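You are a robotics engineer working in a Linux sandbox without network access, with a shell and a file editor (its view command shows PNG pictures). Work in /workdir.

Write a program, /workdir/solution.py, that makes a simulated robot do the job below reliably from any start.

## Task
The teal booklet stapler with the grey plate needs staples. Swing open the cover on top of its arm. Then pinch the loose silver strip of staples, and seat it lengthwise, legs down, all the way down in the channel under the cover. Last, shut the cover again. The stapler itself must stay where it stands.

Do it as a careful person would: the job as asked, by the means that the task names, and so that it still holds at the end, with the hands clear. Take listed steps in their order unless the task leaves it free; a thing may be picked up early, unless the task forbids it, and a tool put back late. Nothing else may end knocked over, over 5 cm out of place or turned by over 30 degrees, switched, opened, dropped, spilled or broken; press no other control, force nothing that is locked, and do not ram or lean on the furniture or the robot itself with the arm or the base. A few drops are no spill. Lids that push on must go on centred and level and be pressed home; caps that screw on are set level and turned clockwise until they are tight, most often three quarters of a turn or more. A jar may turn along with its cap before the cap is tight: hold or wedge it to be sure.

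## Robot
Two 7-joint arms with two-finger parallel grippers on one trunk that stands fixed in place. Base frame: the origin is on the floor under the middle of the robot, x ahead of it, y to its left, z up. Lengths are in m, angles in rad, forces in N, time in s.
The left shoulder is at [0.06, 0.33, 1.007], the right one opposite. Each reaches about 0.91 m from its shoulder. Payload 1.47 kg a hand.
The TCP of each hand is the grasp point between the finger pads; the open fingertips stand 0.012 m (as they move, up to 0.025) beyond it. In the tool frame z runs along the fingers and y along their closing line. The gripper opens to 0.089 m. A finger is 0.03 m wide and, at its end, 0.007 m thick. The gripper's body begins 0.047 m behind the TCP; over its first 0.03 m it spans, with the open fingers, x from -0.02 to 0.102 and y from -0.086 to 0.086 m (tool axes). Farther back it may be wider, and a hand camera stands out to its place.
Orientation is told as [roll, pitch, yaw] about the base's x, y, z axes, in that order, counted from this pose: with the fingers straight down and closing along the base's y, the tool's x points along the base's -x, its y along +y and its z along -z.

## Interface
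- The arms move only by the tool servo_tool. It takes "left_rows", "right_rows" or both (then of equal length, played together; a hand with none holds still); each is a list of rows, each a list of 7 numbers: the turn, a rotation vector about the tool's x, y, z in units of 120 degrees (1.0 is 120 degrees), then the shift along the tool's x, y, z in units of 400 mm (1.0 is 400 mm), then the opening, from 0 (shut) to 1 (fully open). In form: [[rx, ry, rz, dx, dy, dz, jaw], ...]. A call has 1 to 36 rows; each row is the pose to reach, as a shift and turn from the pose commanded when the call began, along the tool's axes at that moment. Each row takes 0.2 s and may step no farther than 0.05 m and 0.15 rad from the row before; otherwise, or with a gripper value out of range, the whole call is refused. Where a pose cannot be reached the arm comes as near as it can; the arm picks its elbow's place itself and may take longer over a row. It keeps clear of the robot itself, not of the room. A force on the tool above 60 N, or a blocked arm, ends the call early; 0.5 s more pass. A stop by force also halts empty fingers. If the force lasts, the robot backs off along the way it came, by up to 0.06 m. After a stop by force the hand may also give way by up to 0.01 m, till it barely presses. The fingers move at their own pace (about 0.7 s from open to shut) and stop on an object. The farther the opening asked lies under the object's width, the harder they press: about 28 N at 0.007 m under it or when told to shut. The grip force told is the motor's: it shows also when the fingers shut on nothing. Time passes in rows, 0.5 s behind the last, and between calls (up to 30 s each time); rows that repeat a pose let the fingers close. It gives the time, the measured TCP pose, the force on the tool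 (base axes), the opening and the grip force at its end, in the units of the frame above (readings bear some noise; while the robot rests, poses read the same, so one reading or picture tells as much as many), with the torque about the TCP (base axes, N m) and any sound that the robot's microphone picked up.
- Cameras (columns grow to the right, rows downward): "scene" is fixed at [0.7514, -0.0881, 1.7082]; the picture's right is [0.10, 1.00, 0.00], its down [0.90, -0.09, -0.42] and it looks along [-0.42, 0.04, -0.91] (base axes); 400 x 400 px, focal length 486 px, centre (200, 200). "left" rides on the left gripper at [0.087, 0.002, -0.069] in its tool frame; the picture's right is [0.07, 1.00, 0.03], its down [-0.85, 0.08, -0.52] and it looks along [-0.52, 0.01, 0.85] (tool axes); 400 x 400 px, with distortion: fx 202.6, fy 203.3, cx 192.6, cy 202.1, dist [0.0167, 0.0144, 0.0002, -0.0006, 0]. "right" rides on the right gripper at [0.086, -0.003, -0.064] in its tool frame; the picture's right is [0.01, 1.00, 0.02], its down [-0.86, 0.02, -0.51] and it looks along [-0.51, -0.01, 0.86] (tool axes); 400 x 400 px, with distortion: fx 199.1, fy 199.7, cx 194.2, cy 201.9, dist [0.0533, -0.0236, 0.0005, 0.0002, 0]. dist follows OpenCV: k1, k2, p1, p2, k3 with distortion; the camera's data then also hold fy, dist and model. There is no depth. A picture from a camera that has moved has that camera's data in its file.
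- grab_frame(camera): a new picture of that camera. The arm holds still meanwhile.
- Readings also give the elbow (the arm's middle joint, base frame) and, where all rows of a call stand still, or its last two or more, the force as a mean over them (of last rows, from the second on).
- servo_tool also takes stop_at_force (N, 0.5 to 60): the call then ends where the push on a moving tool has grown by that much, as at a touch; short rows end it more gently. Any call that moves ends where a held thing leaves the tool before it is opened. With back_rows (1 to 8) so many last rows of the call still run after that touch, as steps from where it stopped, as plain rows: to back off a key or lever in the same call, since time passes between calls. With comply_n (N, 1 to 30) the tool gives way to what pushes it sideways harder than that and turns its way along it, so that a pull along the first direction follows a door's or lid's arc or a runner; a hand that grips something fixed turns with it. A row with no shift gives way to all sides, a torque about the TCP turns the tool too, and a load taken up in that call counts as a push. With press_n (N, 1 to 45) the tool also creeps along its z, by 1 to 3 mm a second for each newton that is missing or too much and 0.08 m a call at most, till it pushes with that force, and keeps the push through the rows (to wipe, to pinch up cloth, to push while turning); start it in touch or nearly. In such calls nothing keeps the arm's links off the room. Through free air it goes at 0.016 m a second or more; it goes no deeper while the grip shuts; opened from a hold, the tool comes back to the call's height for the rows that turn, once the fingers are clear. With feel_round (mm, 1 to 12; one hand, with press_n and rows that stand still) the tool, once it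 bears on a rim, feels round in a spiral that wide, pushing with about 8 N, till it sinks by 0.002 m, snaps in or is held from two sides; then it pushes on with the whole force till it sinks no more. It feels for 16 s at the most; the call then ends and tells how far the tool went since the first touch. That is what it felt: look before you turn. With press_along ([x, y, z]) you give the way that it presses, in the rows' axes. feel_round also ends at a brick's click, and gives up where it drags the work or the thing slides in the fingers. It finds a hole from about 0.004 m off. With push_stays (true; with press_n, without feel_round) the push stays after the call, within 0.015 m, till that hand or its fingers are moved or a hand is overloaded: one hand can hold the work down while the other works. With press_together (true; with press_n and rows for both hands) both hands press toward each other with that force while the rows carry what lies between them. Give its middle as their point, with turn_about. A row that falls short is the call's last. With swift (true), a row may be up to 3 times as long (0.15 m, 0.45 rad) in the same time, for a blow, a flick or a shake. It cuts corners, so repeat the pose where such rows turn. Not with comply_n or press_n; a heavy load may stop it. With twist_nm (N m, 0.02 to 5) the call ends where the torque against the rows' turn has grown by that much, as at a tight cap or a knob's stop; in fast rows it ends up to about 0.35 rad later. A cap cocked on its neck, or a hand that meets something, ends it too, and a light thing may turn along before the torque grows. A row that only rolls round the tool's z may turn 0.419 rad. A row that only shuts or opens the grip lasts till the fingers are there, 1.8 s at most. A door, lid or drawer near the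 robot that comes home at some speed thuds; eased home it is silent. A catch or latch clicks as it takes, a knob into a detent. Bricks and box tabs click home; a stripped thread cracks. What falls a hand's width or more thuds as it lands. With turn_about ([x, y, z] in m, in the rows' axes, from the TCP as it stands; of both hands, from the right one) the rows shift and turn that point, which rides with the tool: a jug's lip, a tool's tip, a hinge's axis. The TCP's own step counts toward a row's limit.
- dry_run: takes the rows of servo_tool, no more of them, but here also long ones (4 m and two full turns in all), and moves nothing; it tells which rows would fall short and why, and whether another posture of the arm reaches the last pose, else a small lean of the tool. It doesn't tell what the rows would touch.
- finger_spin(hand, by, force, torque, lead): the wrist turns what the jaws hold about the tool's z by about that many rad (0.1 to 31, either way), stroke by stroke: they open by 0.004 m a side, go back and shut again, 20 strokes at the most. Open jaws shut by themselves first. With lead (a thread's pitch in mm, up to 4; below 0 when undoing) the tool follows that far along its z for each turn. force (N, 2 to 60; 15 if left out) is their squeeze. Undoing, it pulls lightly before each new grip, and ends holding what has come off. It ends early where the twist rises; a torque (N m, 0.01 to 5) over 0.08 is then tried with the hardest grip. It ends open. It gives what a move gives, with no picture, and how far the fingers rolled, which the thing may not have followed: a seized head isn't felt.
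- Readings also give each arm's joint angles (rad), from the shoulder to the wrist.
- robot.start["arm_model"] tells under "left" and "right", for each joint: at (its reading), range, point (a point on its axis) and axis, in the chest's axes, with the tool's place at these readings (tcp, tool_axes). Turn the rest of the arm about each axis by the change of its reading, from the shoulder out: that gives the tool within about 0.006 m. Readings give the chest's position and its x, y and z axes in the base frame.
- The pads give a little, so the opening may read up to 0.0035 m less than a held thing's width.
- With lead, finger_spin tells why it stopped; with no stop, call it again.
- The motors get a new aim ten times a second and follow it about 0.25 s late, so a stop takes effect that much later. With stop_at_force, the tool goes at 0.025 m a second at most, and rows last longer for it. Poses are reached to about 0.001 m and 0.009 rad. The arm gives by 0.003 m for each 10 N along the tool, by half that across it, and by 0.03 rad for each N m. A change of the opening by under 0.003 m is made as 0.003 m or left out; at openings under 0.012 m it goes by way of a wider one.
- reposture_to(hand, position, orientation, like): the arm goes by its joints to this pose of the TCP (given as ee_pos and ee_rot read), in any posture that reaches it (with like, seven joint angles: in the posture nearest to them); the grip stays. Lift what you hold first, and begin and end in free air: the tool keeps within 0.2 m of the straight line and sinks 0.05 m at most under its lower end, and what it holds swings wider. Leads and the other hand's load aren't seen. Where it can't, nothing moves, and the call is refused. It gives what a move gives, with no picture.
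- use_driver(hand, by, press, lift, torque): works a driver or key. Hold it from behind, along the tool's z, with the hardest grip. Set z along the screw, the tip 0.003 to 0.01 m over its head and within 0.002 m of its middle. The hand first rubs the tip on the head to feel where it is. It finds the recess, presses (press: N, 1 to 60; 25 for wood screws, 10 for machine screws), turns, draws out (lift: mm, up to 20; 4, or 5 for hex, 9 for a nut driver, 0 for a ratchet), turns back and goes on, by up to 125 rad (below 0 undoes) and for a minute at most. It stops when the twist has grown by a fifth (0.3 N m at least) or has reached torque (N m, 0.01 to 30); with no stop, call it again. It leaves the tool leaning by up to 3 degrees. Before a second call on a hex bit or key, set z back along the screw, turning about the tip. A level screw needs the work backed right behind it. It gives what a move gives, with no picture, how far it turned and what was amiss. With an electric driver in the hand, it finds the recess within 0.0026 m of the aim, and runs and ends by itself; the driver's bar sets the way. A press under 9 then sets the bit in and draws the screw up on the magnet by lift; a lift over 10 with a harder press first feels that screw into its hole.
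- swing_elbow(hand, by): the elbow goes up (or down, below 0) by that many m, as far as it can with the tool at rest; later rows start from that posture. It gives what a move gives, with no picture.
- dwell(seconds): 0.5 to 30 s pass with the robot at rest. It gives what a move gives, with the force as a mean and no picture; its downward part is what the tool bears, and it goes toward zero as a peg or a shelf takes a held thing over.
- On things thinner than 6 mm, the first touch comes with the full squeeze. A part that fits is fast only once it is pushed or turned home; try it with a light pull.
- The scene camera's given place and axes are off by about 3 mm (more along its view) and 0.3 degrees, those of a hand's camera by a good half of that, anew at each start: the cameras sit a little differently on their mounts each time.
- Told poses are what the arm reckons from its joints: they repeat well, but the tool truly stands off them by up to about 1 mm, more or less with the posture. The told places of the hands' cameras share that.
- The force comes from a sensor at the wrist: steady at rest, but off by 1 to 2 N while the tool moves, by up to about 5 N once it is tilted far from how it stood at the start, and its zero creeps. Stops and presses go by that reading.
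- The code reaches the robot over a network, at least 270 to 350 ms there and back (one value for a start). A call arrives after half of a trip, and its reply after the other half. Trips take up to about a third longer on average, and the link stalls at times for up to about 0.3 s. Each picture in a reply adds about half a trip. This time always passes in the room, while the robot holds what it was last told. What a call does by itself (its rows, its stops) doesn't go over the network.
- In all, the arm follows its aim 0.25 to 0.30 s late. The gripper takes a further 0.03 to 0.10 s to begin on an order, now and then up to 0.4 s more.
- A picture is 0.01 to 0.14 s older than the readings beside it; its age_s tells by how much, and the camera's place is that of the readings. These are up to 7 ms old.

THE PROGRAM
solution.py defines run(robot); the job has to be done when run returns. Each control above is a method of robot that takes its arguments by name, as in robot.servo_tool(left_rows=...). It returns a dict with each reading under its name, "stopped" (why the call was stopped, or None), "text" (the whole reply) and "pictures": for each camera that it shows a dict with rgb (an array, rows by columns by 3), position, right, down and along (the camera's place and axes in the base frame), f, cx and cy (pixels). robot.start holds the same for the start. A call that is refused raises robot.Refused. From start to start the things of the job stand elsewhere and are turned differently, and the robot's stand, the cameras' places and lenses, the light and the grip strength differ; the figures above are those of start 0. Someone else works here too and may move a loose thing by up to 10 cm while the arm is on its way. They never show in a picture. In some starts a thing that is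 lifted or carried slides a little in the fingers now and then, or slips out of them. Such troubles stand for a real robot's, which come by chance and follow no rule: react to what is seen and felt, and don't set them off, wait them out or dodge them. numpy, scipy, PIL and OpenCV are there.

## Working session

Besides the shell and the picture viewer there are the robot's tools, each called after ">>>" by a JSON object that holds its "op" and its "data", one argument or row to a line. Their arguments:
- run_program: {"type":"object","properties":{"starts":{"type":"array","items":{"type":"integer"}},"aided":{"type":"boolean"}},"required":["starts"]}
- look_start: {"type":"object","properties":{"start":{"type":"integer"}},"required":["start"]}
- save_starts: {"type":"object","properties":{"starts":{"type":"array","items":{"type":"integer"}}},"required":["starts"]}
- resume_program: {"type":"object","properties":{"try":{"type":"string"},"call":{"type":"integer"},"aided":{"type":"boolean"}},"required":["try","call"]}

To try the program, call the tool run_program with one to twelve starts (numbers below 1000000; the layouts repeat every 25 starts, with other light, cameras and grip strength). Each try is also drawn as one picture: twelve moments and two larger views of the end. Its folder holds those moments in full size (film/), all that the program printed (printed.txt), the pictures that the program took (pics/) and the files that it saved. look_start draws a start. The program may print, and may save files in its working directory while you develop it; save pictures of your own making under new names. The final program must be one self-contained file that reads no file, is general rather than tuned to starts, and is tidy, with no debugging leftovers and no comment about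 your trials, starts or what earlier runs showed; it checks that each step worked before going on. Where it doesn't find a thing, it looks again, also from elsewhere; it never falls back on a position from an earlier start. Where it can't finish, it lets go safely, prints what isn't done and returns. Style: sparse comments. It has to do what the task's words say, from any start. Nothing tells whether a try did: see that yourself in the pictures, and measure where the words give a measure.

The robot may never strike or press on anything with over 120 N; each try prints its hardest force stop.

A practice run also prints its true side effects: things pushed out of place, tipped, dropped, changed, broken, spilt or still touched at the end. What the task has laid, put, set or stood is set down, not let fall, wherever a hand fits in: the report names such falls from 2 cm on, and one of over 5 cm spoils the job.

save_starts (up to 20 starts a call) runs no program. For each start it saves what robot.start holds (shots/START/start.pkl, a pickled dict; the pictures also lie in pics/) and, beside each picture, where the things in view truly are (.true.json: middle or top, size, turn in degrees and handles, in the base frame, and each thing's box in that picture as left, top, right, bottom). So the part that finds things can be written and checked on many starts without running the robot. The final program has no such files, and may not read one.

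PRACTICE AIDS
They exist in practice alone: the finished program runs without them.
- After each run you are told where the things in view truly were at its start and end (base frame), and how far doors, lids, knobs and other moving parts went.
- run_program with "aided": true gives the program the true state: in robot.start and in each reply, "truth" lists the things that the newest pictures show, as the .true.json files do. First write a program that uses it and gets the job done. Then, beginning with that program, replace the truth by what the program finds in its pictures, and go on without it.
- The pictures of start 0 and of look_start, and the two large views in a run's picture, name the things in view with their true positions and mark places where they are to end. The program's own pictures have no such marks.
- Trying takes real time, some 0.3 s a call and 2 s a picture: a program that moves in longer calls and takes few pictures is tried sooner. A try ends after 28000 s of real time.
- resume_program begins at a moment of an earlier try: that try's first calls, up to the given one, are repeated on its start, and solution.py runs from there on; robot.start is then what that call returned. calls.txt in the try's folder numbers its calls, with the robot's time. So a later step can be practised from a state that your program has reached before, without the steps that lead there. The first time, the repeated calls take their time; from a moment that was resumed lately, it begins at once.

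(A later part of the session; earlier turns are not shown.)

```bash
cd /workdir && cat src/a_geom.py src/b_stapler.py src/c_table.py
```

```text
"""Load the teal booklet stapler: open its cover, seat the strip of staples, shut the cover."""
import collections
import copy
import itertools

import cv2
import numpy as np
from scipy import ndimage, optimize
from scipy.spatial.transform import Rotation

X, Y, Z = np.eye(3)
DEG = np.pi / 180


# ---------------------------------------------------------------- geometry and pictures

def turn(axis, angle):
    return Rotation.from_rotvec(np.multiply(axis, angle)).as_matrix()


def wrap(angle, period=2 * np.pi):
    return (angle + period / 2) % period - period / 2


def unit(v):
    return v / np.maximum(np.linalg.norm(v, axis=-1, keepdims=True), 1e-12)


def corners(low, high):
    return np.array(list(itertools.product(*zip(low, high))), float)


def tip_length(opening):
    """How far the fingertips stand beyond the TCP."""
    return np.interp(opening, [0.025, 0.045, 0.06, 0.072, 0.089], [0.0255, 0.0242, 0.0216, 0.0186, 0.0125])


def sample(image, uv):
    """Bilinear lookup, zero outside the picture."""
    flat = uv.reshape(-1, 2).astype(np.float32)
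    count = len(flat)
    padded = np.pad(flat, ((0, 1024 - count % 1024), (0, 0))).reshape(-1, 1024, 2)
    values = cv2.remap(image, padded, None, cv2.INTER_LINEAR)
    return values.reshape(-1, *image.shape[2:])[:count].reshape(*uv.shape[:-1], *image.shape[2:])


def chroma(rgb):
    logs = np.log(rgb + 6.0)
    return logs - logs.mean(-1, keepdims=True)


class View:
    """A picture of a hand's camera, with the fingers masked out."""

    def __init__(self, picture, hand):
        self.hand = hand.name
        self.rgb = np.asarray(picture["rgb"], np.float32)
        self.tcp, self.tool, self.opening = hand.pos, hand.rot, hand.opening
        self.origin = np.array(picture["position"], float) + hand.rot @ hand.mount_error
        u, _, v = np.linalg.svd([picture["right"], picture["down"], picture["along"]])
        self.axes = u @ v
        self.focal = np.array([picture["f"], picture.get("fy", picture["f"])])
        self.centre = np.array([picture["cx"], picture["cy"]])
        self.dist = picture.get("dist", np.zeros(5))
        self.clear = self._clear_of_hand()

    def _clear_of_hand(self):
        hidden = np.ones(self.rgb.shape[:2], np.uint8)
        hidden[1:-1, 1:-1] = 0
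        gap, tip = self.opening / 2, tip_length(self.opening)
        pad = corners((-0.015, gap, tip - 0.04), (0.015, gap + 0.007, tip))
        knuckle = corners((-0.011, gap + 0.003, tip - 0.055), (0.011, gap + 0.015, tip - 0.014))
        link = np.vstack([corners((-0.018, gap, tip - 0.06), (0.018, gap + 0.021, tip - 0.044)),
                          corners((-0.018, 0.012, -0.085), (0.018, 0.06, -0.06))])
        body = corners((0.02, 0.0, -0.07), (0.038, 0.06, -0.052))
        for part, side in itertools.product((pad, knuckle, link, body), (1, -1)):
            uv = self.project(self.tcp + (part * [1, side, 1]) @ self.tool.T, limit=np.inf)
            cv2.fillConvexPoly(hidden, cv2.convexHull(np.round(uv).astype(np.int32)), 1)
        return 1.0 - cv2.dilate(hidden, np.ones((9, 9))).astype(np.float32)

    def project(self, points, limit=2.4):
        local = (points - self.origin) @ self.axes.T
        xy = local[..., :2] / np.maximum(local[..., 2:], 1e-3)
        x, y = xy[..., 0], xy[..., 1]
        outside = x * x + y * y > limit
        r2 = np.minimum(x * x + y * y, 2.4)
        k1, k2, p1, p2, k3 = self.dist
        gain = 1 + r2 * (k1 + r2 * (k2 + r2 * k3))
        bent = np.stack([x * gain + 2 * p1 * x * y + p2 * (r2 + 2 * x * x),
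                         y * gain + 2 * p2 * x * y + p1 * (r2 + 2 * y * y)], -1)
        return np.where(outside[..., None], -999.0, bent * self.focal + self.centre)

    def colours(self, points):
        """The colours at these points, and which of the points are in sight."""
        uv = self.project(points)
        return sample(self.rgb, uv), sample(self.clear, uv) > 0.99


class Grid:
    """A level raster in the base frame."""

    def __init__(self, low, high, step):
        self.low, self.step = np.array(low, float), step
        self.xy = np.stack(np.meshgrid(*(np.arange(a, b, step) for a, b in zip(low, high)), indexing="ij"), -1)

    def at(self, z):
        return np.dstack([self.xy, np.full(self.xy.shape[:2], z)])

    def lookup(self, raster, points):
        return sample(raster.astype(np.float32), ((points[..., :2] - self.low) / self.step)[..., ::-1])


def masked_median(values, seen):
    """Median over the first axis, counting only what is seen."""
    ordered = np.sort(np.where(seen, values, np.inf), axis=0)
    count = np.broadcast_to(seen, values.shape).sum(0)
    middle = np.stack([np.maximum(count - 1, 0) // 2, count // 2])
    return np.where(count > 0, np.take_along_axis(ordered, middle, 0).mean(0), 0.0)


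def patch_kernel(patches, yaw, step):
    """A filter that averages over weighted rectangles (x0, x1, y0, y1, weight) turned by yaw."""
    reach = max(np.hypot(max(-p[0], p[1]), max(-p[2], p[3])) for p in patches)
    ticks = np.arange(-int(reach / step) - 1, int(reach / step) + 2) * step
    x, y = np.moveaxis(np.stack(np.meshgrid(ticks, ticks, indexing="ij"), -1) @ turn(Z, yaw)[:2, :2], -1, 0)
    kernel = np.zeros(x.shape, np.float32)
    for x0, x1, y0, y1, weight in patches:
        inside = np.clip(np.minimum.reduce([x - x0, x1 - x, y - y0, y1 - y]) / step + 0.5, 0, 1)
        kernel += weight * inside / inside.sum()
    return kernel


# ---------------------------------------------------------------- the stapler

# Its frame has the origin on the cover's hinge and x toward the plate. The arm slopes up from there.
SLOPE = 11 * DEG
FOOT, PLATE_TOP, RIM, FLOOR = -0.048, -0.0375, -0.0072, -0.017
PLATE = (0.0875, 0.2475, -0.08, 0.08)
# Parts: what carries it, colour, low corner, high corner, radius of its edges.
PARTS = [
    ("base", "grey", (0.0875, -0.08, -0.0418), (0.2475, 0.08, PLATE_TOP), 0.001),
    ("base", "teal", (0.1106, -0.08, PLATE_TOP), (0.115, 0.08, -0.0313), 0.001),
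    ("base", "teal", (-0.0125, -0.0222, -0.046), (0.0875, 0.0222, -0.038), 0.002),
    ("base", "teal", (-0.0097, 0.0176, -0.045), (0.0314, 0.0218, 0.0135), 0.001),
    ("base", "teal", (-0.0097, -0.0218, -0.045), (0.0314, -0.0176, 0.0135), 0.001),
    ("arm", "steel", (0.0, -0.012, -0.02), (0.145, 0.012, RIM), 0.001),
    ("cover", "teal", (0.0, -0.0155, -0.004), (0.155, 0.0155, 0.0065), 0.004),
]
ARM, COVER = 5, 6
# For each colour: the backgrounds that it stands out from, and the mix of red, green and blue that shows it.
CONTRASTS = {"teal": (["room", "grey"], [-1, 0.7, 0.3]), "grey": (["room"], [0, 0.1, 0.3]), "steel": ([], None)}


def part_axes(pose):
    """A pose is the hinge's x, y, z, the heading and the cover's angle."""
    base = turn(Z, pose[3])
    return {"base": base, "arm": base @ turn(Y, -SLOPE), "cover": base @ turn(Y, -SLOPE - pose[4])}


def over_stapler(pose, xy, margin=0.0):
    """Which points lie over the plate, and which over the base or the arm."""
    x, y = np.moveaxis((xy - pose[:2]) @ turn(Z, pose[3])[:2, :2], -1, 0)
    plate = (x > PLATE[0] - margin) & (x < PLATE[1] + margin) & (abs(y) < PLATE[3] + margin)
    return plate, (x > -0.013 - margin) & (x < 0.155 + margin) & (abs(y) < 0.022 + margin)


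def floor_level(pose, xy):
    """How high over the table the plate, its guide or the base stands at these points."""
    local = (xy - pose[:2]) @ turn(Z, pose[3])[:2, :2]
    return np.max([np.all((local > low[:2]) & (local < high[:2]), -1) * (high[2] - FOOT)
                   for carrier, _, low, high, _ in PARTS if carrier == "base"], 0)


def stapler_distance(pose, points):
    local = {carrier: (points - pose[:3]) @ axes for carrier, axes in part_axes(pose).items()}
    return np.min([np.linalg.norm(local[carrier] - np.clip(local[carrier], low, high), axis=-1)
                   for carrier, _, low, high, _ in PARTS], 0)


def first_hit(pose, eye, points):
    """The index of the part that each ray meets first, or -1."""
    axes, depths = part_axes(pose), []
    for carrier, _, low, high, _ in PARTS:
        start, ray = (eye - pose[:3]) @ axes[carrier], unit(points - eye) @ axes[carrier] + 1e-12
        a, b = (low - start) / ray, (high - start) / ray
        enter, leave = np.minimum(a, b).max(-1), np.maximum(a, b).min(-1)
        depths.append(np.where((enter < leave) & (enter > 0), enter, np.inf))
    return np.where(np.isfinite(np.min(depths, 0)), np.argmin(depths, 0), -1)


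def outline(pose, eye, index):
    """Points on a part's outline, with the edge's direction and its outward normal, in the carrier's axes."""
    carrier, _, low, high, radius = PARTS[index]
    low, high = np.add(low, radius), np.subtract(high, radius)
    eye = (eye - pose[:3]) @ part_axes(pose)[carrier]
    rows = [np.zeros((0, 3, 3))]
    for k, a, b in itertools.product(range(3), (-1, 1), (-1, 1)):
        i, j = (k + 1) % 3, (k + 2) % 3
        ticks = np.arange(low[k] + 0.004, high[k] - 0.003, 0.003)
        points = np.zeros((len(ticks), 3))
        points[:, k], points[:, i], points[:, j] = ticks, (high if a > 0 else low)[i], (high if b > 0 else low)[j]
        if len(ticks):
            normal = unit(np.cross(np.eye(3)[k], points[0] - eye))
            normal *= np.sign(a * normal[i] + b * normal[j])
            if a * normal[i] > 0 and b * normal[j] > 0:
                rows.append(np.stack(np.broadcast_arrays(points + radius * normal, np.eye(3)[k], normal), 1))
    return np.concatenate(rows)


def find_edges(view, points, along, outward, weights, reach):
    """Look across each edge for the steepest fall of a colour mix: pixel found, normal, strength."""
    uv = view.project(points)
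    tangent = unit(view.project(points + 1e-4 * along) - uv)
    normal = tangent[:, ::-1] * [1, -1]
    normal *= np.sign(np.sum(normal * (view.project(points + 1e-4 * outward) - uv), 1))[:, None]
    offsets = np.arange(-reach - 2, reach + 2.1, 0.5)
    line = uv[:, None] + offsets[:, None] * normal[:, None]
    rgb = np.mean([sample(view.rgb, line + s * tangent[:, None]) for s in (-1.2, 0, 1.2)], 0)
    fall = -ndimage.gaussian_filter1d(rgb @ weights, 1.5, axis=1, order=1, mode="nearest") * 2
    best = np.argmax((fall * (1 - 0.5 * (offsets / reach) ** 2))[:, 4:-4], 1) + 4
    before, peak, after = (fall[np.arange(len(uv)), best + s] for s in (-1, 0, 1))
    shift = offsets[best] + 0.25 * (after - before) / np.maximum(2 * peak - before - after, 1e-6)
    good = (sample(view.clear, line).min(1) > 0.99) & (peak >= before) & (peak >= after)
    return uv + np.clip(shift, -reach, reach)[:, None] * normal, normal, np.where(good, peak, 0.0)


def match_outline(view, pose, reach):
    """Pair the visible outline of each part with edges in the picture."""
    axes, matches = part_axes(pose), []
    colours = np.array([part[1] for part in PARTS] + ["room"])
    for index, (carrier, colour, _, _, radius) in enumerate(PARTS):
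        local = outline(pose, view.origin, index)
        points, along, outward = np.moveaxis(local @ axes[carrier].T, 1, 0)
        points = points + pose[:3]
        pixel = np.linalg.norm(points - view.origin, axis=1, keepdims=True) / view.focal[0]
        backgrounds, weights = CONTRASTS[colour]
        keep = (first_hit(pose, view.origin, points - 0.0012 * outward) == index) & view.colours(points)[1]
        for gap in (0.3, 1.5, 3.0):
            beyond = points + (0.42 * radius + gap * pixel) * outward
            keep &= np.isin(colours[first_hit(pose, view.origin, beyond)], backgrounds)
        if keep.any():
            found = find_edges(view, points[keep], along[keep], outward[keep], weights, reach)
            matches.append((view, index, local[keep, 0], *found))
    return matches


def edge_errors(pose, matches):
    axes = part_axes(pose)
    return np.concatenate([np.sum((view.project(pose[:3] + local @ axes[PARTS[index][0]].T) - uv) * normal, 1)
                           for view, index, local, uv, normal, _ in matches])


def fit_stapler(views, guess, slack, reaches=(7, 5, 3, 2.5)):
    """Fit the model's outline to the pictures. Returns the pose and the share of the outline that agrees."""
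    pose, agreement = np.array(guess, float), 0.0
    for reach in reaches:
        matches = [match for view in views for match in match_outline(view, pose, reach)]
        if not matches:
            return pose, 0.0
        trust = np.clip(np.concatenate([match[-1] for match in matches]) / 6 - 0.3, 0, 1)
        for width in np.array([1.0, 0.5, 0.3, 0.2, 0.2]) * reach:
            errors = edge_errors(pose, matches)
            slopes = np.stack([edge_errors(pose + step, matches) - errors for step in 1e-5 * np.eye(5)], 1) / 1e-5
            weighted = slopes.T * (trust * (abs(errors) < 50) / (1 + (errors / width) ** 2) ** 2) / 10
            prior = np.diag(1 / np.square(slack))
            pose -= np.linalg.solve(weighted @ slopes + prior, weighted @ errors + prior @ (pose - guess))
        agreement = np.mean((trust > 0) & (abs(edge_errors(pose, matches)) < 1.5))
    return pose, agreement


def tealness(rgb):
    red, green, blue = np.moveaxis(chroma(rgb), -1, 0)
    return np.clip(np.minimum.reduce([green - red, blue - red + 0.1, green - blue + 0.3]) / 0.15, 0, 1)


def cover_angle(views, pose):
    """The angle at which the cover lies over the most teal."""
    spots = np.array(list(itertools.product(np.linspace(0.05, 0.152, 18), (-0.012, 0, 0.012), (-0.004, 0.004))))
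    angles, scores = np.arange(0, 102) * DEG, []
    for angle in angles:
        points = pose[:3] + spots @ part_axes([*pose[:4], angle])["cover"].T
        values = np.concatenate([tealness(rgb[seen]) for rgb, seen in (view.colours(points) for view in views)])
        scores.append((values.sum() + 10) / (len(values) + 20))
    return angles[np.argmax(ndimage.gaussian_filter1d(scores, 1.0, mode="nearest"))]


def mount_offset(views):
    """How far the camera sits from its told place (tool axes), judged by where it sees its own finger pads."""
    view = copy.copy(views[0])
    view.rgb, view.clear = np.mean([v.rgb for v in views], 0), np.ones_like(view.clear)
    gap, tip = view.opening / 2, tip_length(view.opening)
    edges = [((-0.01, gap, tip - 0.0015), (0.01, gap, tip - 0.0015), (0, -1, 1)),
             ((-0.0145, gap, tip - 0.022), (-0.0145, gap, tip - 0.005), (-1, -1, 0)),
             ((0.015, gap + 0.0075, tip - 0.009), (0.015, gap + 0.0075, tip - 0.003), (1, 1, 0)),
             ((0.0145, gap + 0.0035, tip - 0.001), (0.0145, gap + 0.0055, tip - 0.001), (1, 0, 1))]
    local = np.array([np.array([point, unit(np.subtract(end, start)), outward]) * [1, side, 1]
                      for start, end, outward in edges for side in (1, -1) for point in np.linspace(start, end, 8)])
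    points, along, outward = np.moveaxis(local @ view.tool.T, 1, 0)
    uv, normal, strength = find_edges(view, view.tcp + points, along, outward, [-0.3, -0.4, -0.3], 8)

    def errors(offset):
        miss = np.sum((view.project(view.tcp + points - view.tool @ offset) - uv) * normal, 1)
        return np.r_[miss * np.clip(strength / 8, 0, 1), offset / 0.002]

    return optimize.least_squares(errors, np.zeros(3), loss="soft_l1", x_scale=0.001).x


# ---------------------------------------------------------------- the table and what stands on it

AREA = (0.25, -0.65), (0.95, 0.65)


def top_views(views, points):
    rgb, seen = zip(*(view.colours(points) for view in views))
    return np.array(rgb), np.array(seen)


def table_height(views):
    """The level at which the pictures agree best."""
    grid = Grid((0.42, -0.3), (0.78, 0.3), 0.004)

    def disagreement(z):
        rgb, seen = top_views(views, grid.at(z))
        logs = np.log(rgb.sum(-1) + 20)
        detail = logs - ndimage.uniform_filter(logs, (1, 7, 7))
        seen = ndimage.minimum_filter(seen, (1, 7, 7))
        seen &= seen.sum(0) > 1
        return np.minimum(abs(detail - (detail * seen).sum(0) / np.maximum(seen.sum(0), 1)), 0.1)[seen].mean()

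    rough = min(np.arange(0.70, 0.92, 0.005), key=disagreement)
    return min(rough + np.arange(-0.004, 0.0041, 0.001), key=disagreement)


def stapler_guesses(views, table, count=3):
    """Poses where a pale square has something teal behind it."""
    grid = Grid(*AREA, 0.005)
    rgb, seen = top_views(views, grid.at(table + PLATE_TOP - FOOT))
    top = masked_median(rgb, seen[..., None]).astype(np.float32)
    pale = np.log(top.min(-1) + 10)
    pale = np.clip((pale - np.median(pale[seen.sum(0) > 2])) / 0.4, 0, 1)
    teal = ((tealness(rgb) * seen).sum(0) / np.maximum(seen.sum(0), 1)).astype(np.float32)
    square = [(-0.03, 0.09, -0.075, 0.075, 1), (0.102, 0.12, -0.08, 0.08, -0.2),
              (-0.06, 0.1, 0.085, 0.1, -0.2), (-0.06, 0.1, -0.1, -0.085, -0.2),
              (-0.085, -0.067, 0.03, 0.08, -0.1), (-0.085, -0.067, -0.08, -0.03, -0.1)]
    bar = [(-0.16, -0.065, -0.02, 0.02, 1), (-0.16, 0.0, 0.05, 0.08, -0.3), (-0.16, 0.0, -0.08, -0.05, -0.3)]
    yaws = np.arange(-180, 180, 4) * DEG
    scores = np.array([cv2.filter2D(pale, -1, patch_kernel(square, yaw, grid.step))
                       + cv2.filter2D(teal, -1, patch_kernel(bar, yaw, grid.step)) for yaw in yaws])
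    for _ in range(count):
        k, i, j = np.unravel_index(np.argmax(scores), scores.shape)
        scores[:, np.linalg.norm(grid.xy - grid.xy[i, j], axis=-1) < 0.06] = -1
        yield np.array([*(grid.xy[i, j] - 0.15 * turn(Z, yaws[k])[:2, 0]), table - FOOT, yaws[k], 0.0])


class Table:
    """The table's level, its colour and the plate's in each camera, and how high things stand on it."""

    def __init__(self, views, stapler):
        self.z = stapler[2] + FOOT
        self.wood, self.grey = {}, {}
        around = Grid(stapler[:2] - [0.0, 0.3], stapler[:2] + [0.25, 0.3], 0.005).at(self.z)
        plate = stapler[:3] + Grid((0.13, -0.07), (0.24, 0.07), 0.005).at(PLATE_TOP) @ turn(Z, stapler[3]).T
        for hand in {view.hand for view in views}:
            for colours, points in ((self.wood, around), (self.grey, plate)):
                rgb, seen = top_views([view for view in views if view.hand == hand], points)
                colours[hand] = np.median(rgb[seen], 0) if seen.any() else np.full(3, 200.0)
        self.grid = Grid(*AREA, 0.01)
        self.heights = self._relief(views)
        raised = (self.heights > 0.025) & ~np.any(over_stapler(stapler, self.grid.xy, 0.035), 0)
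        self.obstacles = np.c_[self.grid.xy[raised], self.z + self.heights[raised]]
        rgb, seen = top_views(views, self.grid.at(self.z))
        grey, off = (masked_median(np.array(a), seen) for a in zip(*map(self.greyness, views, rgb)))
        self.wooden = (abs(grey) < 0.5) & (off < 0.4) & seen.any(0) & ~raised

    def bare(self, point):
        """The share of bare wood round a point."""
        return self.wooden[np.linalg.norm(self.grid.xy - point[:2], axis=-1) < 0.04].sum() / 50

    def greyness(self, view, rgb):
        """Colour as a step from wood (0) to grey (1), and how far it lies off that line."""
        wood = chroma(self.wood[view.hand])
        span = chroma(self.grey[view.hand]) - wood
        tint = (chroma(rgb) - wood) / np.linalg.norm(span)
        return tint @ unit(span), np.linalg.norm(np.cross(tint, unit(span)), axis=-1)

    def _relief(self, views):
        """Stereo between the pictures; a spot counts where several of them find it raised."""
        plan = Grid(np.subtract(AREA[0], 0.1), np.add(AREA[1], 0.1), 0.005)
        rgb, seen = top_views(views, plan.at(self.z))
        woods = np.array([self.wood[view.hand] for view in views], np.float32)[:, None, None]
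        looks = 2 * (chroma(rgb) - chroma(woods)) + np.log((rgb + 20) / (woods + 20))
        looks -= 0.6 * ndimage.uniform_filter(looks * seen[..., None], (1, 9, 9, 1))
        looks = np.concatenate([looks, seen[..., None]], -1).astype(np.float32)
        levels = np.r_[-self.z, -0.65, -0.5, -0.35, -0.2, -0.1, np.arange(0, 0.285, 0.01)]
        support = np.zeros((len(levels), *self.grid.xy.shape[:2]), int)
        eyes = np.array([view.origin - [*plan.low, self.z] for view in views])

        def mismatch(own, others, level):
            total, weight = 0.0, 1e-6
            for other in others:
                mine, theirs = 1 - level / eyes[[own, other], 2]
                shift = (eyes[own] * (1 - mine) - eyes[other] * (1 - theirs))[1::-1] / plan.step
                moved = cv2.warpAffine(looks[other], np.c_[np.eye(2) * mine, shift] / theirs, seen.shape[:0:-1],
                                       flags=cv2.INTER_LINEAR | cv2.WARP_INVERSE_MAP)
                both = ((moved[..., 3] > 0.99) & seen[own]).astype(np.float32)
                miss = cv2.transform(cv2.absdiff(moved, looks[own]), np.array([[1, 1, 1, 0]]) / 3)
                total, weight = total + np.minimum(miss, 0.4) * both, weight + both
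            total, weight = cv2.blur(total, (7, 7)), cv2.blur(weight, (7, 7))
            return np.where(weight > 1.7, total / weight, float(level != 0))

        for own, eye in enumerate(eyes):
            others = np.argsort(np.linalg.norm(eyes - eye, axis=1))[1:6]
            costs = np.array([mismatch(own, others, level) for level in levels])
            best = costs.argmin(0)
            raised = costs.min(0) < np.minimum(0.75 * costs[levels <= 0].min(0) - 0.012, 0.25)
            raised &= seen[own] & (best < len(levels) - 1)
            xy = eye[:2] + (plan.xy[raised] - plan.low - eye[:2]) * (1 - levels[best[raised], None] / eye[2])
            cells = np.c_[best[raised], (xy + plan.low - self.grid.low) / self.grid.step]
            counts = np.histogramdd(cells, [np.arange(n + 1) - 0.5 for n in support.shape])[0]
            support += ndimage.uniform_filter(counts, 3) * 27 > 4.5
        return ((support > 2) * np.maximum(levels, 0)[:, None, None]).max(0)
```

```bash
cd /workdir && cat dev/rec.py dev/sh.py dev/sum.py dev/res2.py; ls runs/089_start7; cat runs/089_start7/printed.txt
```

```text
# ================= dev only
import pickle, sys, time, traceback
np.set_printoptions(suppress=True, precision=4, linewidth=200)
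_T = {}
_log = None
def L(*a): print(*a, file=_log); _log.flush()
def _true_pose():
    T = _T
    if 'stapler cover' not in T: return None
    c = T['stapler cover']; piv = np.array(c['pivot']); a = np.radians(c['now'])
    if 'yaw0' not in T:
        pts = [np.array(T[k][f]).reshape(-1)[:2] - piv[:2] for k, f in (('stapler arm', 'handles'), ('booklet stapler', 'centre'), ('stapler magazine', 'top')) if k in T]
        if a < 0.6: pts.append(np.array(c['handles'][0][:2]) - piv[:2])
        if not pts: return None
        d = sum(p * np.linalg.norm(p) for p in pts)
    return np.array([*piv, np.arctan2(d[1], d[0]), a])
class Rec:
    def __init__(s, robot): s.r = robot; s.start = robot.start; s.Refused = robot.Refused; s.n = 0; s.t = 0
    def __getattr__(s, k):
        def call(**kw):
            r = getattr(s.r, k)(**kw); s.n += 1
            new = {t['name']: t for t in r.get('truth', [])}; _T.update(new)
            who = '/'.join(f.name for f in traceback.extract_stack() if f.name in Job.__dict__ or f.name in ('touch', 'push', 'grip', 'settle', 'relax'))
            s.t = r.get('time', s.t); line = '%d t%.1f %s' % (s.n, s.t, who)
            for h in ('left', 'right'):
                if h + '_rows' in kw and k == 'servo_tool':
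                    line += ' %s%d p%s f%s op%.4f' % (h[0], len(kw[h + '_rows']), np.round(np.array(r[h + '_ee_pos']) * 1000, 1), np.array(r[h + '_wrist_force']), r[h + '_opening'])
                    line += ' q' + ','.join('%.0f' % a for a in np.degrees(r[h + '_joint angles']))
            if k != 'servo_tool': line += ' ' + k
            tp = _true_pose()
            if tp is not None:
                if 'stapler cover' in new: line += ' cov%.0f' % _T['stapler cover']['now']
                if 'stapler arm' in new and _T['stapler arm']['now']: line += ' arm%.0f' % _T['stapler arm']['now']
                if 'strip of staples' in new:
                    t = _T['strip of staples']; q = (t['centre'] - tp[:3]) @ part_axes(tp)['arm'] * 1000
                    line += ' strip%s yaw%.0f tilt%.0f' % (('@%s' % np.int32(np.round(q))) if abs(q[1]) < 20 and q[0] < 170 else np.int32(np.array(t['centre']) * 1000), t['yaw'], t['tilt'])
            line += ''.join(' ## ' + l[:200] for l in r['text'].split('\n') if (k == 'servo_tool' or 'short' in l) and not l.startswith(('time', 'left_', 'right_', 'chest', 'left joints', 'right joints')))
            L(line); s.last = r
            return r
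        return call
_look = Hand.look
def look(self):
    v = _look(self)
    pickle.dump(dict(r=self.robot.last, p=self.pos, R=self.rot, op=self.opening, mount=self.mount_error), open('v%03d.pkl' % self.robot.n, 'wb'))
    return v
Hand.look = look
_fit = fit_stapler
def fit_stapler(views, guess, *a, **k):
    p, ag = _fit(views, guess, *a, **k); tp = _true_pose(); K = [1e3, 1e3, 1e3, 57.3, 57.3]
    L('   fit', np.round(p * K, 1), 'd', np.round((p - guess) * K, 1), 'ag %.2f' % ag, '' if tp is None else 'err %s' % np.round((p - tp) * K, 1))
    return p, ag
_near = strip_from_near
def strip_from_near(*a):
    s = _near(*a); L('   near r%.2f' % a[4], '%.2f' % s.score, np.round(s.foot * 1000, 1), round(s.yaw / DEG), *s[3:]); return s
_afar = strips_from_afar
def strips_from_afar(*a):
    S = _afar(*a); L('   afar', [('%.2f' % s.score, np.round(s.foot * 1000).tolist(), round(s.yaw / DEG)) for s in S])
    pickle.dump(dict(table={k: v for k, v in a[1].__dict__.items() if k != 'grid'}, stapler=a[2]), open('table.pkl', 'wb')); return S
_run = run
def run(robot):
    global _log
    _log = open('log.txt', 'w')
    _run(Rec(robot))
_hollow = hollowness
def hollowness(*a):
    h = _hollow(*a); L('   hollow %.3f' % h); return h
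_lift = Job.lift_strip
def lift_strip(self, g):
    L('   grasp', g.hand.name, 'merit %.2f' % g.merit, 'heading', round(wrap(g.heading) / DEG), 'lean', round(g.lean / DEG), 'chan %.2f' % self.channel_ease(g)); _lift(self, g)
Job.lift_strip = lift_strip
_of = Job.over_floor
def over_floor(self, h):
    z = _of(self, h); L('   over_floor %.1f' % (1000 * z)); return z
Job.over_floor = over_floor
import sys,re,os
# usage: sh.py run pattern [first last]
L=open(f'/workdir/runs/{sys.argv[1]}/log.txt').read().split('\n')
pat=sys.argv[2] if len(sys.argv)>2 else '.'; a,b=(map(int,sys.argv[3:5]) if len(sys.argv)>4 else (29,9999))
n=0; last=''
for l in L:
    if l and l[0].isdigit(): n=int(l.split()[0])
    if not(a<=n<=b and re.search(pat,l)): continue
    l=re.sub(r' +',' ',l).replace('[ ','[').replace(' ]',']')
    l=re.sub(r'^(\d+) t(\d+)\.\d (\S*/)?(\w+/\w+)',r'\1 t\2 \4',l).replace('grab_frame','').replace('the force on the tool changed by as much as was asked','force')
    l=re.sub(r'; the command.*','',l)
    if 'Q' not in os.environ: l=re.sub(r' q[-\d,]+','',l)
    m=re.search(r' strip[@\[].*tilt\d+',l)
    if m:
        if m.group()==last: l=l.replace(last,'')
        last=m.group()
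    print(l)
import sys,re,glob
for d in sorted(glob.glob(f'/workdir/runs/{sys.argv[1]}_*'),key=lambda s:int(s.split('start')[-1])):
    seq=[]
    for l in open(d+'/log.txt'):
        m=re.search(r' strip(@?)\[([^\]]*)\] yaw(\S+) tilt(\d+)',l)
        if not m: continue
        v=list(map(int,m[2].split())); n=l.split()[0]
        if m[1] and v[2]<-11: s='x%d,%d,%d'%tuple(v)+('' if m[4] in('11','10') else 't'+m[4])
        elif v[2]<-1000: s='IN'
        elif int(m[4])>45: s='tilt'+m[4]
        else: continue
        if not seq or seq[-1][1]!=s: seq.append((n,s))
    print(d.split('/')[-1],' '.join(f'{n}:{s}' for n,s in seq))


def setup(robot, lw=None, rw=None):
    global _log
    _log = open('log.txt', 'w')
    robot = Rec(robot); job = Job(robot)
    for h, w in zip(job.hands, (lw, rw)):
        h.width = w if w is not None else 0.008 if 0.012 < h.opening < 0.014 else 0.0 if h.opening < 0.002 else h.opening
    job.low, job.high = sorted(job.hands, key=lambda h: h.pos[2])
    job.low.look(); robot.grab_frame(camera='scene'); job.stapler = _true_pose(); job.stapler[2] -= 0.001
    job.table = type('T', (), dict(z=job.stapler[2] + FOOT, obstacles=np.zeros((0, 3))))
    return robot, job
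def sx():
    if 'strip of staples' not in _T: return 29
    t = _T['strip of staples']; tp = _true_pose()
    return 'IN' if t['centre'][2] < 0 else int(round(((t['centre'] - tp[:3]) @ part_axes(tp)['arm'])[0] * 1000))
def watch(robot, tag, n=5):
    out = [sx()]
    for k in range(n):
        robot.dry_run(left_rows=[[0, 0, 0, 0, 0, 0, 0.5]]); out.append(sx())
    print(tag, 'cov%.0f' % _T['stapler cover']['now'], 'tilt%d' % _T['strip of staples']['tilt'], *(out if len(set(out)) > 1 else out[:1]), end=' | ')
def away(job):
    for h in sorted(job.hands, key=lambda h: -h.pos[2]):
        h.relax(); h.move(h.aim + [0, 0, 0.08]); h.move(np.array([0.3, 0.6 * h.side, 1.25]), facing(h.side * 90 * DEG, 10 * DEG))
def s3():
    t = _T['strip of staples']; tp = _true_pose(); q = np.round((t['centre'] - tp[:3]) @ part_axes(tp)['arm'] * 1000)
    return '%d/%d/%d,%d' % (*q, round(wrap(t['yaw'] * DEG - tp[3], np.pi) / DEG))
def play(H, steps, **opt):
    rows = H.rows([s[:2] for s in steps])
    for r, s in zip(rows, steps): r[6] = s[2] / FULLY_OPEN
    reply = H.robot.servo_tool(**{H.name + '_rows': rows}, **opt); H.read(reply); H.aim, H.aim_rot, H.width = steps[-1]
    if reply['stopped']: print('STOP', reply['stopped']); H.aim, H.aim_rot = H.pos, H.rot
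calls.txt
film
film.png
log.txt
pics
printed.txt
solution.py
table.pkl
v003.pkl
v004.pkl
v006.pkl
v007.pkl
v009.pkl
v010.pkl
v012.pkl
v013.pkl
v015.pkl
v016.pkl
v018.pkl
v019.pkl
v021.pkl
v022.pkl
v024.pkl
v025.pkl
v027.pkl
v028.pkl
v032.pkl
v039.pkl
v050.pkl
v056.pkl
v061.pkl
v064.pkl
v073.pkl
v090.pkl
The stapler is loaded and shut.
```

```bash
cd /workdir && python dev/sh.py 089_start7 . 55; python dev/sh.py 089_start5 . 60
```

```text
29 t33 park/travel dry_run cov-0 strip[805 -81 793] yaw126 tilt0
30 t46 park/travel r11 p[360. -420.5 1169.4] f[-0.4 0.2 0.1] op0.0887 cov-0
31 t50 open_cover/hold_plate l14 p[679. -67.9 928.5] f[-0.5 0.3 0.6] op0.0000 cov-0
32 t50 open_cover/hold_plate  cov-0
 fit [502.3 -119.9 838.1 3.1 -0.5] d [-1.1 -1.6 0.1 -0.1 0.] ag 0.62 err [-0.7 0.1 0.1 -0. -0.5]
33 t53 open_cover/hold_plate l5 p[677.5 -69.9 840.5] f[-0.3 0.3 -0.4] op0.0000 cov-0
34 t56 hold_plate/touch l13 p[678.1 -70.1 827.1] f[-0.4 0.4 0.3] op0.0000 cov-0 ## stopped in row 9 (left hand): force
35 t58 hold_plate/push l6 p[677.5 -69.9 827.3] f[0.1 0. 5.7] op0.0000 cov-0
36 t60 hold_plate/push l7 p[677.1 -69.7 827.] f[2.6 -2.8 13.3] op0.0000 cov-0
37 t62 hold_plate/push l8 p[676.7 -69.4 826.7] f[-1.5 0.1 28.9] op0.0000 cov-0
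38 t67.0 open_cover r15 p[602.3 -115.4 917.9] f[-0.9 -0.2 0.4] op0.0456 cov-0
39 t67.0 open_cover  cov-0
 fit [503.6 -120. 838.2 3.2 -0.7] d [1.3 -0.1 0.1 0.1 -0.2] ag 0.74 err [0.6 0. 0.2 0.1 -0.7]
40 t69.5 open_cover r5 p[632.5 -114.1 877.5] f[-0.7 -0.1 0.5] op0.0456 cov-0
41 t70 open_cover/grip r1 p[631.5 -112.9 877.] f[0.2 2.7 0.7] op0.0320 cov0
42 t72 pull_catch/push r5 p[631.6 -113. 877.2] f[-4.2 -0.2 -2.2] op0.0320 cov0
43 t74 pull_catch/push r4 p[631.6 -112.7 878.5] f[-3.7 -1.6 -8.1] op0.0320 cov1
44 t76 pull_catch/push r5 p[631.3 -112.4 883.2] f[1.7 -0.4 3.] op0.0320 cov2
45 t78 pull_catch/push r8 p[630.3 -112.6 888.1] f[-7.6 -2.1 -3.7] op0.0320 cov4
46 t85.2 open_cover r27 p[447.3 -123.1 982.1] f[-3.8 2.7 8.5] op0.0320 cov97
47 t86 open_cover/relax r1 p[447.5 -123. 982.1] f[-0.6 1.7 3.1] op0.0320 cov97
48 t87 open_cover/grip r1 p[447.8 -123.6 981.3] f[-0.9 0.1 0.9] op0.0503 cov97
49 t89.1 open_cover r3 p[401.9 -126.8 1001.4] f[-0.7 0.1 0.8] op0.0503 cov97
50 t89.1 open_cover  cov97
51 t91.1 open_cover r3 p[425.4 -155.5 1108.] f[-1.1 0. 1.] op0.0503 cov97
52 t91 park/travel dry_run cov97
53 t95 park/travel r14 p[358.8 -420.7 1169.6] f[-0.4 -0.1 0.2] op0.0503 cov97
54 t97 release_plate/relax l7 p[677.6 -69.4 827.4] f[0.6 1. 1.8] op0.0000 cov97
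55 t100 open_cover/release_plate l9 p[586.6 -0. 1087.9] f[-0.5 0.1 -1.] op0.0000 cov97
56 t100.1 open_cover  cov97
 fit [503.7 -119.3 838.6 3.3 96.5] d [0.1 0.7 0.5 0.1 -0.5] ag 0.72 err [-0.3 0.7 0.6 -0.1 -0.7]
57 t100 park/travel dry_run cov97
58 t106 park/travel l20 p[359.9 419.8 1169.8] f[0.2 -0.1 0.1] op0.0000 cov97
59 t106 hover/travel dry_run cov97
60 t113 hover/travel r30 p[803.5 -83.4 877.2] f[-0.4 0.7 0.6] op0.0887 cov97
61 t113 reach_strip/sight_strip  cov97
 near r0.03 0.78 [806. -80.4 790.] 126 legs down
62 t113 hover/travel dry_run cov97
63 t118 hover/travel r4 p[804.5 -84.1 833.3] f[-0.1 0.8 0.8] op0.0721 cov97
64 t118 seat_strip/reach_strip  cov97
 near r0.02 0.71 [806. -81. 790.] 127 legs down
 hollow 0.008
 grasp right merit 2.03 heading 36 lean 45 chan 1.00
65 t121 lift_strip/settle r1 p[804. -84.6 825.1] f[-0.1 0.5 0.8] op0.0639 cov97
66 t122 lift_strip/settle r1 p[802.7 -83. 824.9] f[0. 0.4 0.8] op0.0639 cov97
67 t125 lift_strip/touch r19 p[802.8 -83.3 815.4] f[0. 0.3 1.7] op0.0639 cov97 ## stopped in row 13 (right hand): force
68 t126 lift_strip/lift_strip r1 p[802.8 -83.3 818.5] f[-0.1 0.5 0.5] op0.0639 cov97
69 t128 lift_strip/grip r1 p[802.8 -83.3 818.3] f[-0.1 0.5 0.7] op0.0520 cov97 strip[805 -82 793] yaw126 tilt0
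70 t130 lift_strip/lift_strip r3 p[802.6 -83.4 838.6] f[-0.1 0.5 0.6] op0.0520 cov97 strip[805 -82 813] yaw126 tilt0
71 t130 lay_in/travel dry_run cov97
72 t134 lay_in/travel r16 p[594.8 -121.4 892.1] f[1.1 0.7 1.1] op0.0520 cov97 strip@[99 -4 10] yaw-177 tilt11
73 t134 seat_strip/lay_in  cov97
 fit [503.5 -119. 838.5 3.3 96.6] d [-0.2 0.3 -0.2 0. 0.1] ag 0.83 err [-0.5 1. 0.5 -0. -0.6]
74 t136 lay_in/settle r1 p[595.6 -120.4 883.5] f[0.8 1.3 1.2] op0.0520 cov97 strip@[98 -3 2] yaw-177 tilt11
75 t137 lay_in/settle r1 p[594.9 -119. 884.9] f[0.9 0.9 1.] op0.0520 cov97 strip@[99 -2 3] yaw-177 tilt11
76 t142 lay_in/touch r23 p[598.1 -119.4 867.6] f[0.9 0.8 1.6] op0.0520 cov97 strip@[97 -2 -14] yaw-177 tilt11 ## stopped in row 20 (right hand): force
 over_floor 0.7
77 t143 lay_in/grip r1 p[598. -119.4 867.5] f[0.8 0.9 1.2] op0.0639 cov97 strip@[91 -1 -14] yaw-177 tilt11
78 t144 seat_strip/lay_in r1 p[598. -119.7 868.7] f[0.9 0.9 1.1] op0.0639 cov97 strip@[92 -1 -14] yaw-177 tilt11
79 t146 seat_strip/lay_in r3 p[594.7 -119.8 868.8] f[1.2 1. 1.1] op0.0639 cov97 strip@[89 -1 -14] yaw-177 tilt11
80 t149 seat_strip/lay_in r7 p[589. -119.9 897.4] f[1. 0.9 0.9] op0.0639 cov97 strip@[88 -1 -14] yaw-177 tilt11
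81 t149 shut_cover/travel dry_run cov97
82 t156 shut_cover/travel r25 p[424.9 -154.1 1108.1] f[-0.7 -0.2 0.] op0.0000 cov97
83 t158.3 shut_cover r5 p[415.4 -124.6 974.3] f[-0.8 -0.2 0.3] op0.0000 cov97
84 t165.8 shut_cover r33 p[637.4 -112.6 911.] f[-0.9 -0.1 0.2] op0.0000 cov3 strip@[29 1 -14] yaw-173 tilt11
85 t168 shut_cover/push r7 p[633.2 -114.3 898.5] f[4.3 0.6 15.8] op0.0000 cov-0 arm1 strip@[29 1 -14] yaw-173 tilt10 ## heard: click
86 t172.0 shut_cover r15 p[637.6 -111.9 911.8] f[-0.9 -0.2 0.] op0.0000 cov-0 strip@[29 1 -14] yaw-173 tilt11
87 t173.7 shut_cover r4 p[637.5 -111.6 961.9] f[-0.8 -0.1 0.2] op0.0000 cov-0
88 t173 shut_cover/travel dry_run cov-0
89 t177 shut_cover/travel r12 p[629.2 -213.4 929.] f[0.1 1. 1.] op0.0000 cov-0
90 t177.4 shut_cover  cov-0
 fit [503.3 -118.5 838.3 3.3 -0.3] d [-0.2 0.5 -0.1 -0. -0.3] ag 0.86 err [-0.7 1.5 0.3 -0. -0.3]
91 t179.5 withdraw r3 p[616.2 -237.2 957.2] f[0.5 0.9 1.] op0.0000 cov-0
92 t179 park/travel dry_run cov-0
93 t184 park/travel r20 p[359.1 -420. 1170.3] f[-0.5 -0.1 0.2] op0.0000 cov-0
29 t31 park/travel dry_run cov-0 strip[606 124 797] yaw-11 tilt0
30 t45 park/travel l17 p[360.7 419.5 1170.5] f[-0.2 -0.2 -0.1] op0.0889 cov-0
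31 t50 open_cover/hold_plate r14 p[723.5 -134. 934.6] f[-1.2 -0.8 0.] op0.0000 cov-0
32 t50 open_cover/hold_plate  cov-0
 fit [550.9 -75.2 842.2 -5.9 0.1] d [-0.4 -0.1 -0.5 -0.2 0.] ag 0.70 err [-0.1 -0.2 0.2 0.1 0.1]
33 t53 open_cover/hold_plate r5 p[723.5 -134.5 845.] f[-1.4 -0.4 -0.2] op0.0000 cov-0
34 t56 hold_plate/touch r13 p[723.6 -134.5 830.9] f[-1.5 -0.7 0.6] op0.0000 cov-0 ## stopped in row 10 (right hand): force
35 t58 hold_plate/push r6 p[723. -134.7 830.6] f[-0.8 -0.7 6.3] op0.0000 cov-0
36 t60 hold_plate/push r7 p[722.5 -134.8 830.3] f[0.5 0.7 15.5] op0.0000 cov-0
37 t63 hold_plate/push r8 p[722. -135.1 830.] f[-2.4 -0.3 30.2] op0.0000 cov-0
38 t68.5 open_cover l19 p[649.9 -85.7 926.] f[-0.6 -0.2 0.] op0.0457 cov-0
39 t68.5 open_cover  cov-0
 fit [550.8 -75.5 842. -5.7 -0.] d [-0.2 -0.4 -0.2 0.2 -0.1] ag 0.77 err [-0.2 -0.5 -0. 0.1 -0.]
40 t70.9 open_cover l5 p[678.4 -88.8 884.3] f[-0.8 -0.5 0.3] op0.0457 cov-0
41 t72 open_cover/grip l1 p[678.6 -88.3 884.8] f[1.4 -2.5 -0.1] op0.0320 cov-0
42 t74 pull_catch/push l5 p[678.7 -88.4 884.9] f[-3.1 1.8 -1.5] op0.0320 cov-0
43 t76 pull_catch/push l4 p[678.7 -88.4 885.1] f[-2.3 -0.5 -9.8] op0.0320 cov0
44 t77 pull_catch/push l4 p[678.7 -88.4 885.2] f[2.3 -1.3 -9.6] op0.0320 cov0
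45 t79 pull_catch/push l4 p[678.7 -88.5 885.3] f[-0.3 1.4 -10.2] op0.0320 cov0
46 t81 pull_catch/push l4 p[678.8 -88.4 885.4] f[2.4 0.3 -13.9] op0.0320 cov0
47 t82 pull_catch/push l4 p[678.8 -88.4 885.6] f[0.7 -0.1 -15.5] op0.0320 cov0
48 t84 pull_catch/push r5 p[721.9 -135.1 829.8] f[-0.7 0. 32.6] op0.0000 cov0
49 t86 pull_catch/push l5 p[677.3 -92.8 903.] f[-5.8 2.8 -1.] op0.0320 cov7
50 t92.9 open_cover l27 p[495.5 -70.7 989.2] f[-1.7 0.6 5.2] op0.0320 cov94
51 t94 open_cover/relax l2 p[496. -70.9 989.5] f[0. -2.1 -2.5] op0.0320 cov94
52 t96 open_cover/grip l1 p[495.6 -71.7 990.2] f[-1.5 0.4 -0.3] op0.0497 cov94
53 t98.1 open_cover l3 p[450.4 -66.1 1009.7] f[-1.2 0.3 -0.5] op0.0497 cov94
54 t98.1 open_cover  cov94
55 t100.1 open_cover l3 p[473.7 -37.8 1112.7] f[-1.4 0.2 -0.3] op0.0497 cov94
56 t100 park/travel dry_run cov94
57 t105 park/travel l19 p[360. 420.1 1169.8] f[-0.3 -0.3 0.] op0.0497 cov94
58 t107 release_plate/relax r7 p[721.8 -135.4 830.7] f[-1.1 -1.4 1.7] op0.0000 cov94
59 t110 open_cover/release_plate r9 p[628.6 -199.1 1091.9] f[-1.3 -0.8 0.4] op0.0000 cov94
60 t110.3 open_cover  cov94
 fit [551.2 -75.9 842.2 -6.1 93.5] d [0.5 -0.3 0.3 -0.4 -0.5] ag 0.72 err [0.2 0.1 0.2 -0.1 -0.5]
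61 t110 park/travel dry_run cov94
62 t115 park/travel r16 p[359.6 -419.5 1169.9] f[-0.4 -0.1 -0.4] op0.0000 cov94
63 t115 hover/travel dry_run cov94
64 t123 hover/travel l26 p[607. 127.5 882.8] f[-0.9 1.2 -1.4] op0.0886 cov94
65 t123 reach_strip/sight_strip  cov94
 near r0.03 0.90 [606.8 123.5 794.7] 169 legs down
66 t123 hover/travel dry_run cov94
67 t127 hover/travel l4 p[607.7 126.7 838.3] f[-1. 0.9 -0.6] op0.0716 cov94
68 t127 seat_strip/reach_strip  cov94
 near r0.02 0.82 [606.6 123.8 794.7] 169 legs down
 hollow 0.000
 grasp left merit 1.98 heading -101 lean 45 chan 1.00
69 t130 lift_strip/settle l1 p[608.1 127.3 830.3] f[-0.8 1. -1.1] op0.0637 cov94
70 t131 lift_strip/settle l1 p[606.8 127.7 829.1] f[-0.9 0.9 -0.8] op0.0637 cov94
71 t134 lift_strip/touch l19 p[607.5 127.9 818.9] f[-0.7 1. -0.9] op0.0637 cov94 ## stopped in row 13 (left hand): force
72 t135 lift_strip/lift_strip l1 p[607.3 127.9 822.] f[-0.7 1. -1.1] op0.0637 cov94
73 t137 lift_strip/grip l1 p[607.4 127.8 822.] f[-0.8 1. -1.] op0.0518 cov94 strip[606 123 797] yaw-11 tilt0
74 t138 lift_strip/lift_strip l3 p[607.4 128.3 841.8] f[-1.1 0.9 -1.4] op0.0518 cov94 strip[606 124 817] yaw-11 tilt0
75 t138 lay_in/travel dry_run cov94 strip[606 124 816] yaw-11 tilt0
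76 t142 lay_in/travel l11 p[640.7 -80.8 896.3] f[-1.1 1. -0.8] op0.0518 cov94 strip@[97 1 11] yaw-6 tilt11
77 t142 seat_strip/lay_in  cov94 strip@[98 1 10] yaw-6 tilt11
 fit [551.6 -76.1 842.3 -6. 93.4] d [0.4 -0.3 0. 0.1 -0.] ag 0.83 err [0.6 -0.1 0.3 -0. -0.6]
78 t144 lay_in/settle l1 p[642.9 -80.3 888.4] f[-1. 1. -0.8] op0.0518 cov94 strip@[99 1 2] yaw-6 tilt11
79 t149 lay_in/touch l23 p[646.1 -80.7 871.9] f[-1. 0.6 0.] op0.0518 cov94 strip@[99 1 -14] yaw-6 tilt11 ## stopped in row 21 (left hand): force
 over_floor 1.2
80 t150 lay_in/grip l1 p[646. -80.7 871.8] f[-1.1 0.7 -0.6] op0.0641 cov94
81 t151 seat_strip/lay_in l1 p[646. -80.5 872.9] f[-1. 0.9 -0.8] op0.0641 cov94
82 t153 seat_strip/lay_in l4 p[643.6 -79.7 871.9] f[-1. 0.9 -1.1] op0.0641 cov94
83 t155 seat_strip/lay_in l7 p[637.3 -79.1 901.6] f[-0.8 0.9 -0.9] op0.0641 cov94
84 t155 park/travel dry_run cov94
85 t162 park/travel l30 p[360.4 420.5 1169.2] f[-0.4 -0.5 0.5] op0.0641 cov94
86 t162 shut_cover/travel dry_run cov94
87 t167 shut_cover/travel r15 p[467.9 -96.9 1112.5] f[-1.1 0.2 0.1] op0.0000 cov94
88 t168.9 shut_cover r5 p[469. -67.2 981.7] f[-1. 0.3 -0.1] op0.0000 cov94
89 t176.2 shut_cover r32 p[683.9 -89. 915.6] f[-1.1 0.2 0.6] op0.0000 cov3
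90 t178 shut_cover/push r7 p[676.7 -90.2 902.6] f[0.5 0.6 15.1] op0.0000 cov-0 arm1 strip[80392 18106 -100003] yaw-6 tilt11 ## heard: click
91 t182.4 shut_cover r15 p[684.3 -89.2 915.2] f[-0.9 0. -0.3] op0.0000 cov-0
92 t184.1 shut_cover r4 p[683.3 -88.9 965.6] f[-0.9 -0.2 -0.1] op0.0000 cov-0
93 t184 shut_cover/travel dry_run cov-0
94 t187 shut_cover/travel r12 p[659.2 -187.1 932.] f[-1.9 -0.6 -0.3] op0.0000 cov-0
95 t187.7 shut_cover  cov-0
 fit [547.8 -74.5 842.2 -6.2 -0.4] d [-3.8 1.6 -0. -0.2 -0.4] ag 0.79 err [0.8 1.5 0.2 -0.1 -0.4]
96 t189.8 withdraw r3 p[642.2 -210. 960.6] f[-1.9 -0.6 -0.4] op0.0000 cov-0
97 t189 park/travel dry_run cov-0
98 t195 park/travel r20 p[359.1 -419.9 1169.9] f[-0.2 -0.1 -0.1] op0.0000 cov-0
```

```bash
cd /workdir && grep -E '^(7[6-9]|8[0-6]) ' runs/089_start7/log.txt | sed 's/ q[-0-9,]*//' | cut -c1-170; sed -n 70,95p runs/089_start7/calls.txt | cut -c1-150; ls dev; ls notes* 2>/dev/null
```

```text
76 t142.4 seat_strip/lay_in/touch r23 p[ 598.1 -119.4  867.6] f[0.9 0.8 1.6] op0.0520 cov97 strip@[ 97  -2 -14] yaw-177 tilt11 ## stopped in row 20 (right hand): the forc
77 t143.7 seat_strip/lay_in/grip r1 p[ 598.  -119.4  867.5] f[0.8 0.9 1.2] op0.0639 cov97 strip@[ 91  -1 -14] yaw-177 tilt11
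78 t144.8 seat_strip/lay_in r1 p[ 598.  -119.7  868.7] f[0.9 0.9 1.1] op0.0639 cov97 strip@[ 92  -1 -14] yaw-177 tilt11
79 t146.3 seat_strip/lay_in r3 p[ 594.7 -119.8  868.8] f[1.2 1.  1.1] op0.0639 cov97 strip@[ 89  -1 -14] yaw-177 tilt11
80 t149.4 seat_strip/lay_in r7 p[ 589.  -119.9  897.4] f[1.  0.9 0.9] op0.0639 cov97 strip@[ 88  -1 -14] yaw-177 tilt11
81 t149.4 shut_cover/travel dry_run cov97 strip@[ 88  -1 -14] yaw-177 tilt11
82 t156.4 shut_cover/travel r25 p[ 424.9 -154.1 1108.1] f[-0.7 -0.2  0. ] op0.0000 cov97 strip@[ 88  -1 -14] yaw-177 tilt11
83 t158.3 shut_cover r5 p[ 415.4 -124.6  974.3] f[-0.8 -0.2  0.3] op0.0000 cov97 strip@[ 88  -1 -14] yaw-177 tilt11
84 t165.8 shut_cover r33 p[ 637.4 -112.6  911. ] f[-0.9 -0.1  0.2] op0.0000 cov3 strip@[ 29   1 -14] yaw-173 tilt11
85 t168.1 shut_cover/push r7 p[ 633.2 -114.3  898.5] f[ 4.3  0.6 15.8] op0.0000 cov-0 arm1 strip@[ 29   1 -14] yaw-173 tilt10 ## heard: click
86 t172.0 shut_cover r15 p[ 637.6 -111.9  911.8] f[-0.9 -0.2  0. ] op0.0000 cov-0 strip@[ 29   1 -14] yaw-173 tilt11
70 130.3 s servo_tool
71 130.7 s dry_run
72 134.7 s servo_tool
73 135.1 s grab_frame
74 136.4 s servo_tool
75 137.5 s servo_tool
76 142.4 s servo_tool
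77 143.7 s servo_tool
78 144.8 s servo_tool
79 146.3 s servo_tool
80 149.4 s servo_tool
81 149.7 s dry_run
82 156.4 s servo_tool
83 158.3 s servo_tool
84 165.8 s servo_tool
85 168.1 s servo_tool
86 172.0 s servo_tool
87 173.7 s servo_tool
88 174.1 s dry_run
89 177.4 s servo_tool
90 177.7 s grab_frame
91 179.5 s servo_tool
92 179.8 s dry_run
93 184.7 s servo_tool
all_left.png
all_right.png
all_scene.png
base.py
cal.py
crop.py
data.py
ex1.py
ex10.py
ex11.py
ex12.py
ex13.py
ex14.py
ex15.py
ex16.py
ex17.py
ex18.py
ex19.py
ex2.py
ex20.py
ex21.py
ex22.py
ex23.py
ex24.py
ex25.py
ex26.py
ex27.py
ex28.py
ex29.py
ex3.py
ex4.py
ex5.py
ex6.py
ex7.py
ex8.py
ex9.py
forces.py
geo.py
head.py
lay.py
layouts.png
m.png
mid.py
mont.py
mounts.pkl
pk.py
plan.py
rec.py
res.py
res2.py
sh.py
show.py
sum.py
summ.py
summ2.py
t1.py
t2.py
t3.py
t4.py
t5.py
t6.py
t7.py
t8.py
x1.py
x10.py
x11.py
x12.py
x13.py
x14.py
x15.py
x2.py
x3.py
x4.py
x5.py
x6.py
x7.py
x8.py
x9.py
```

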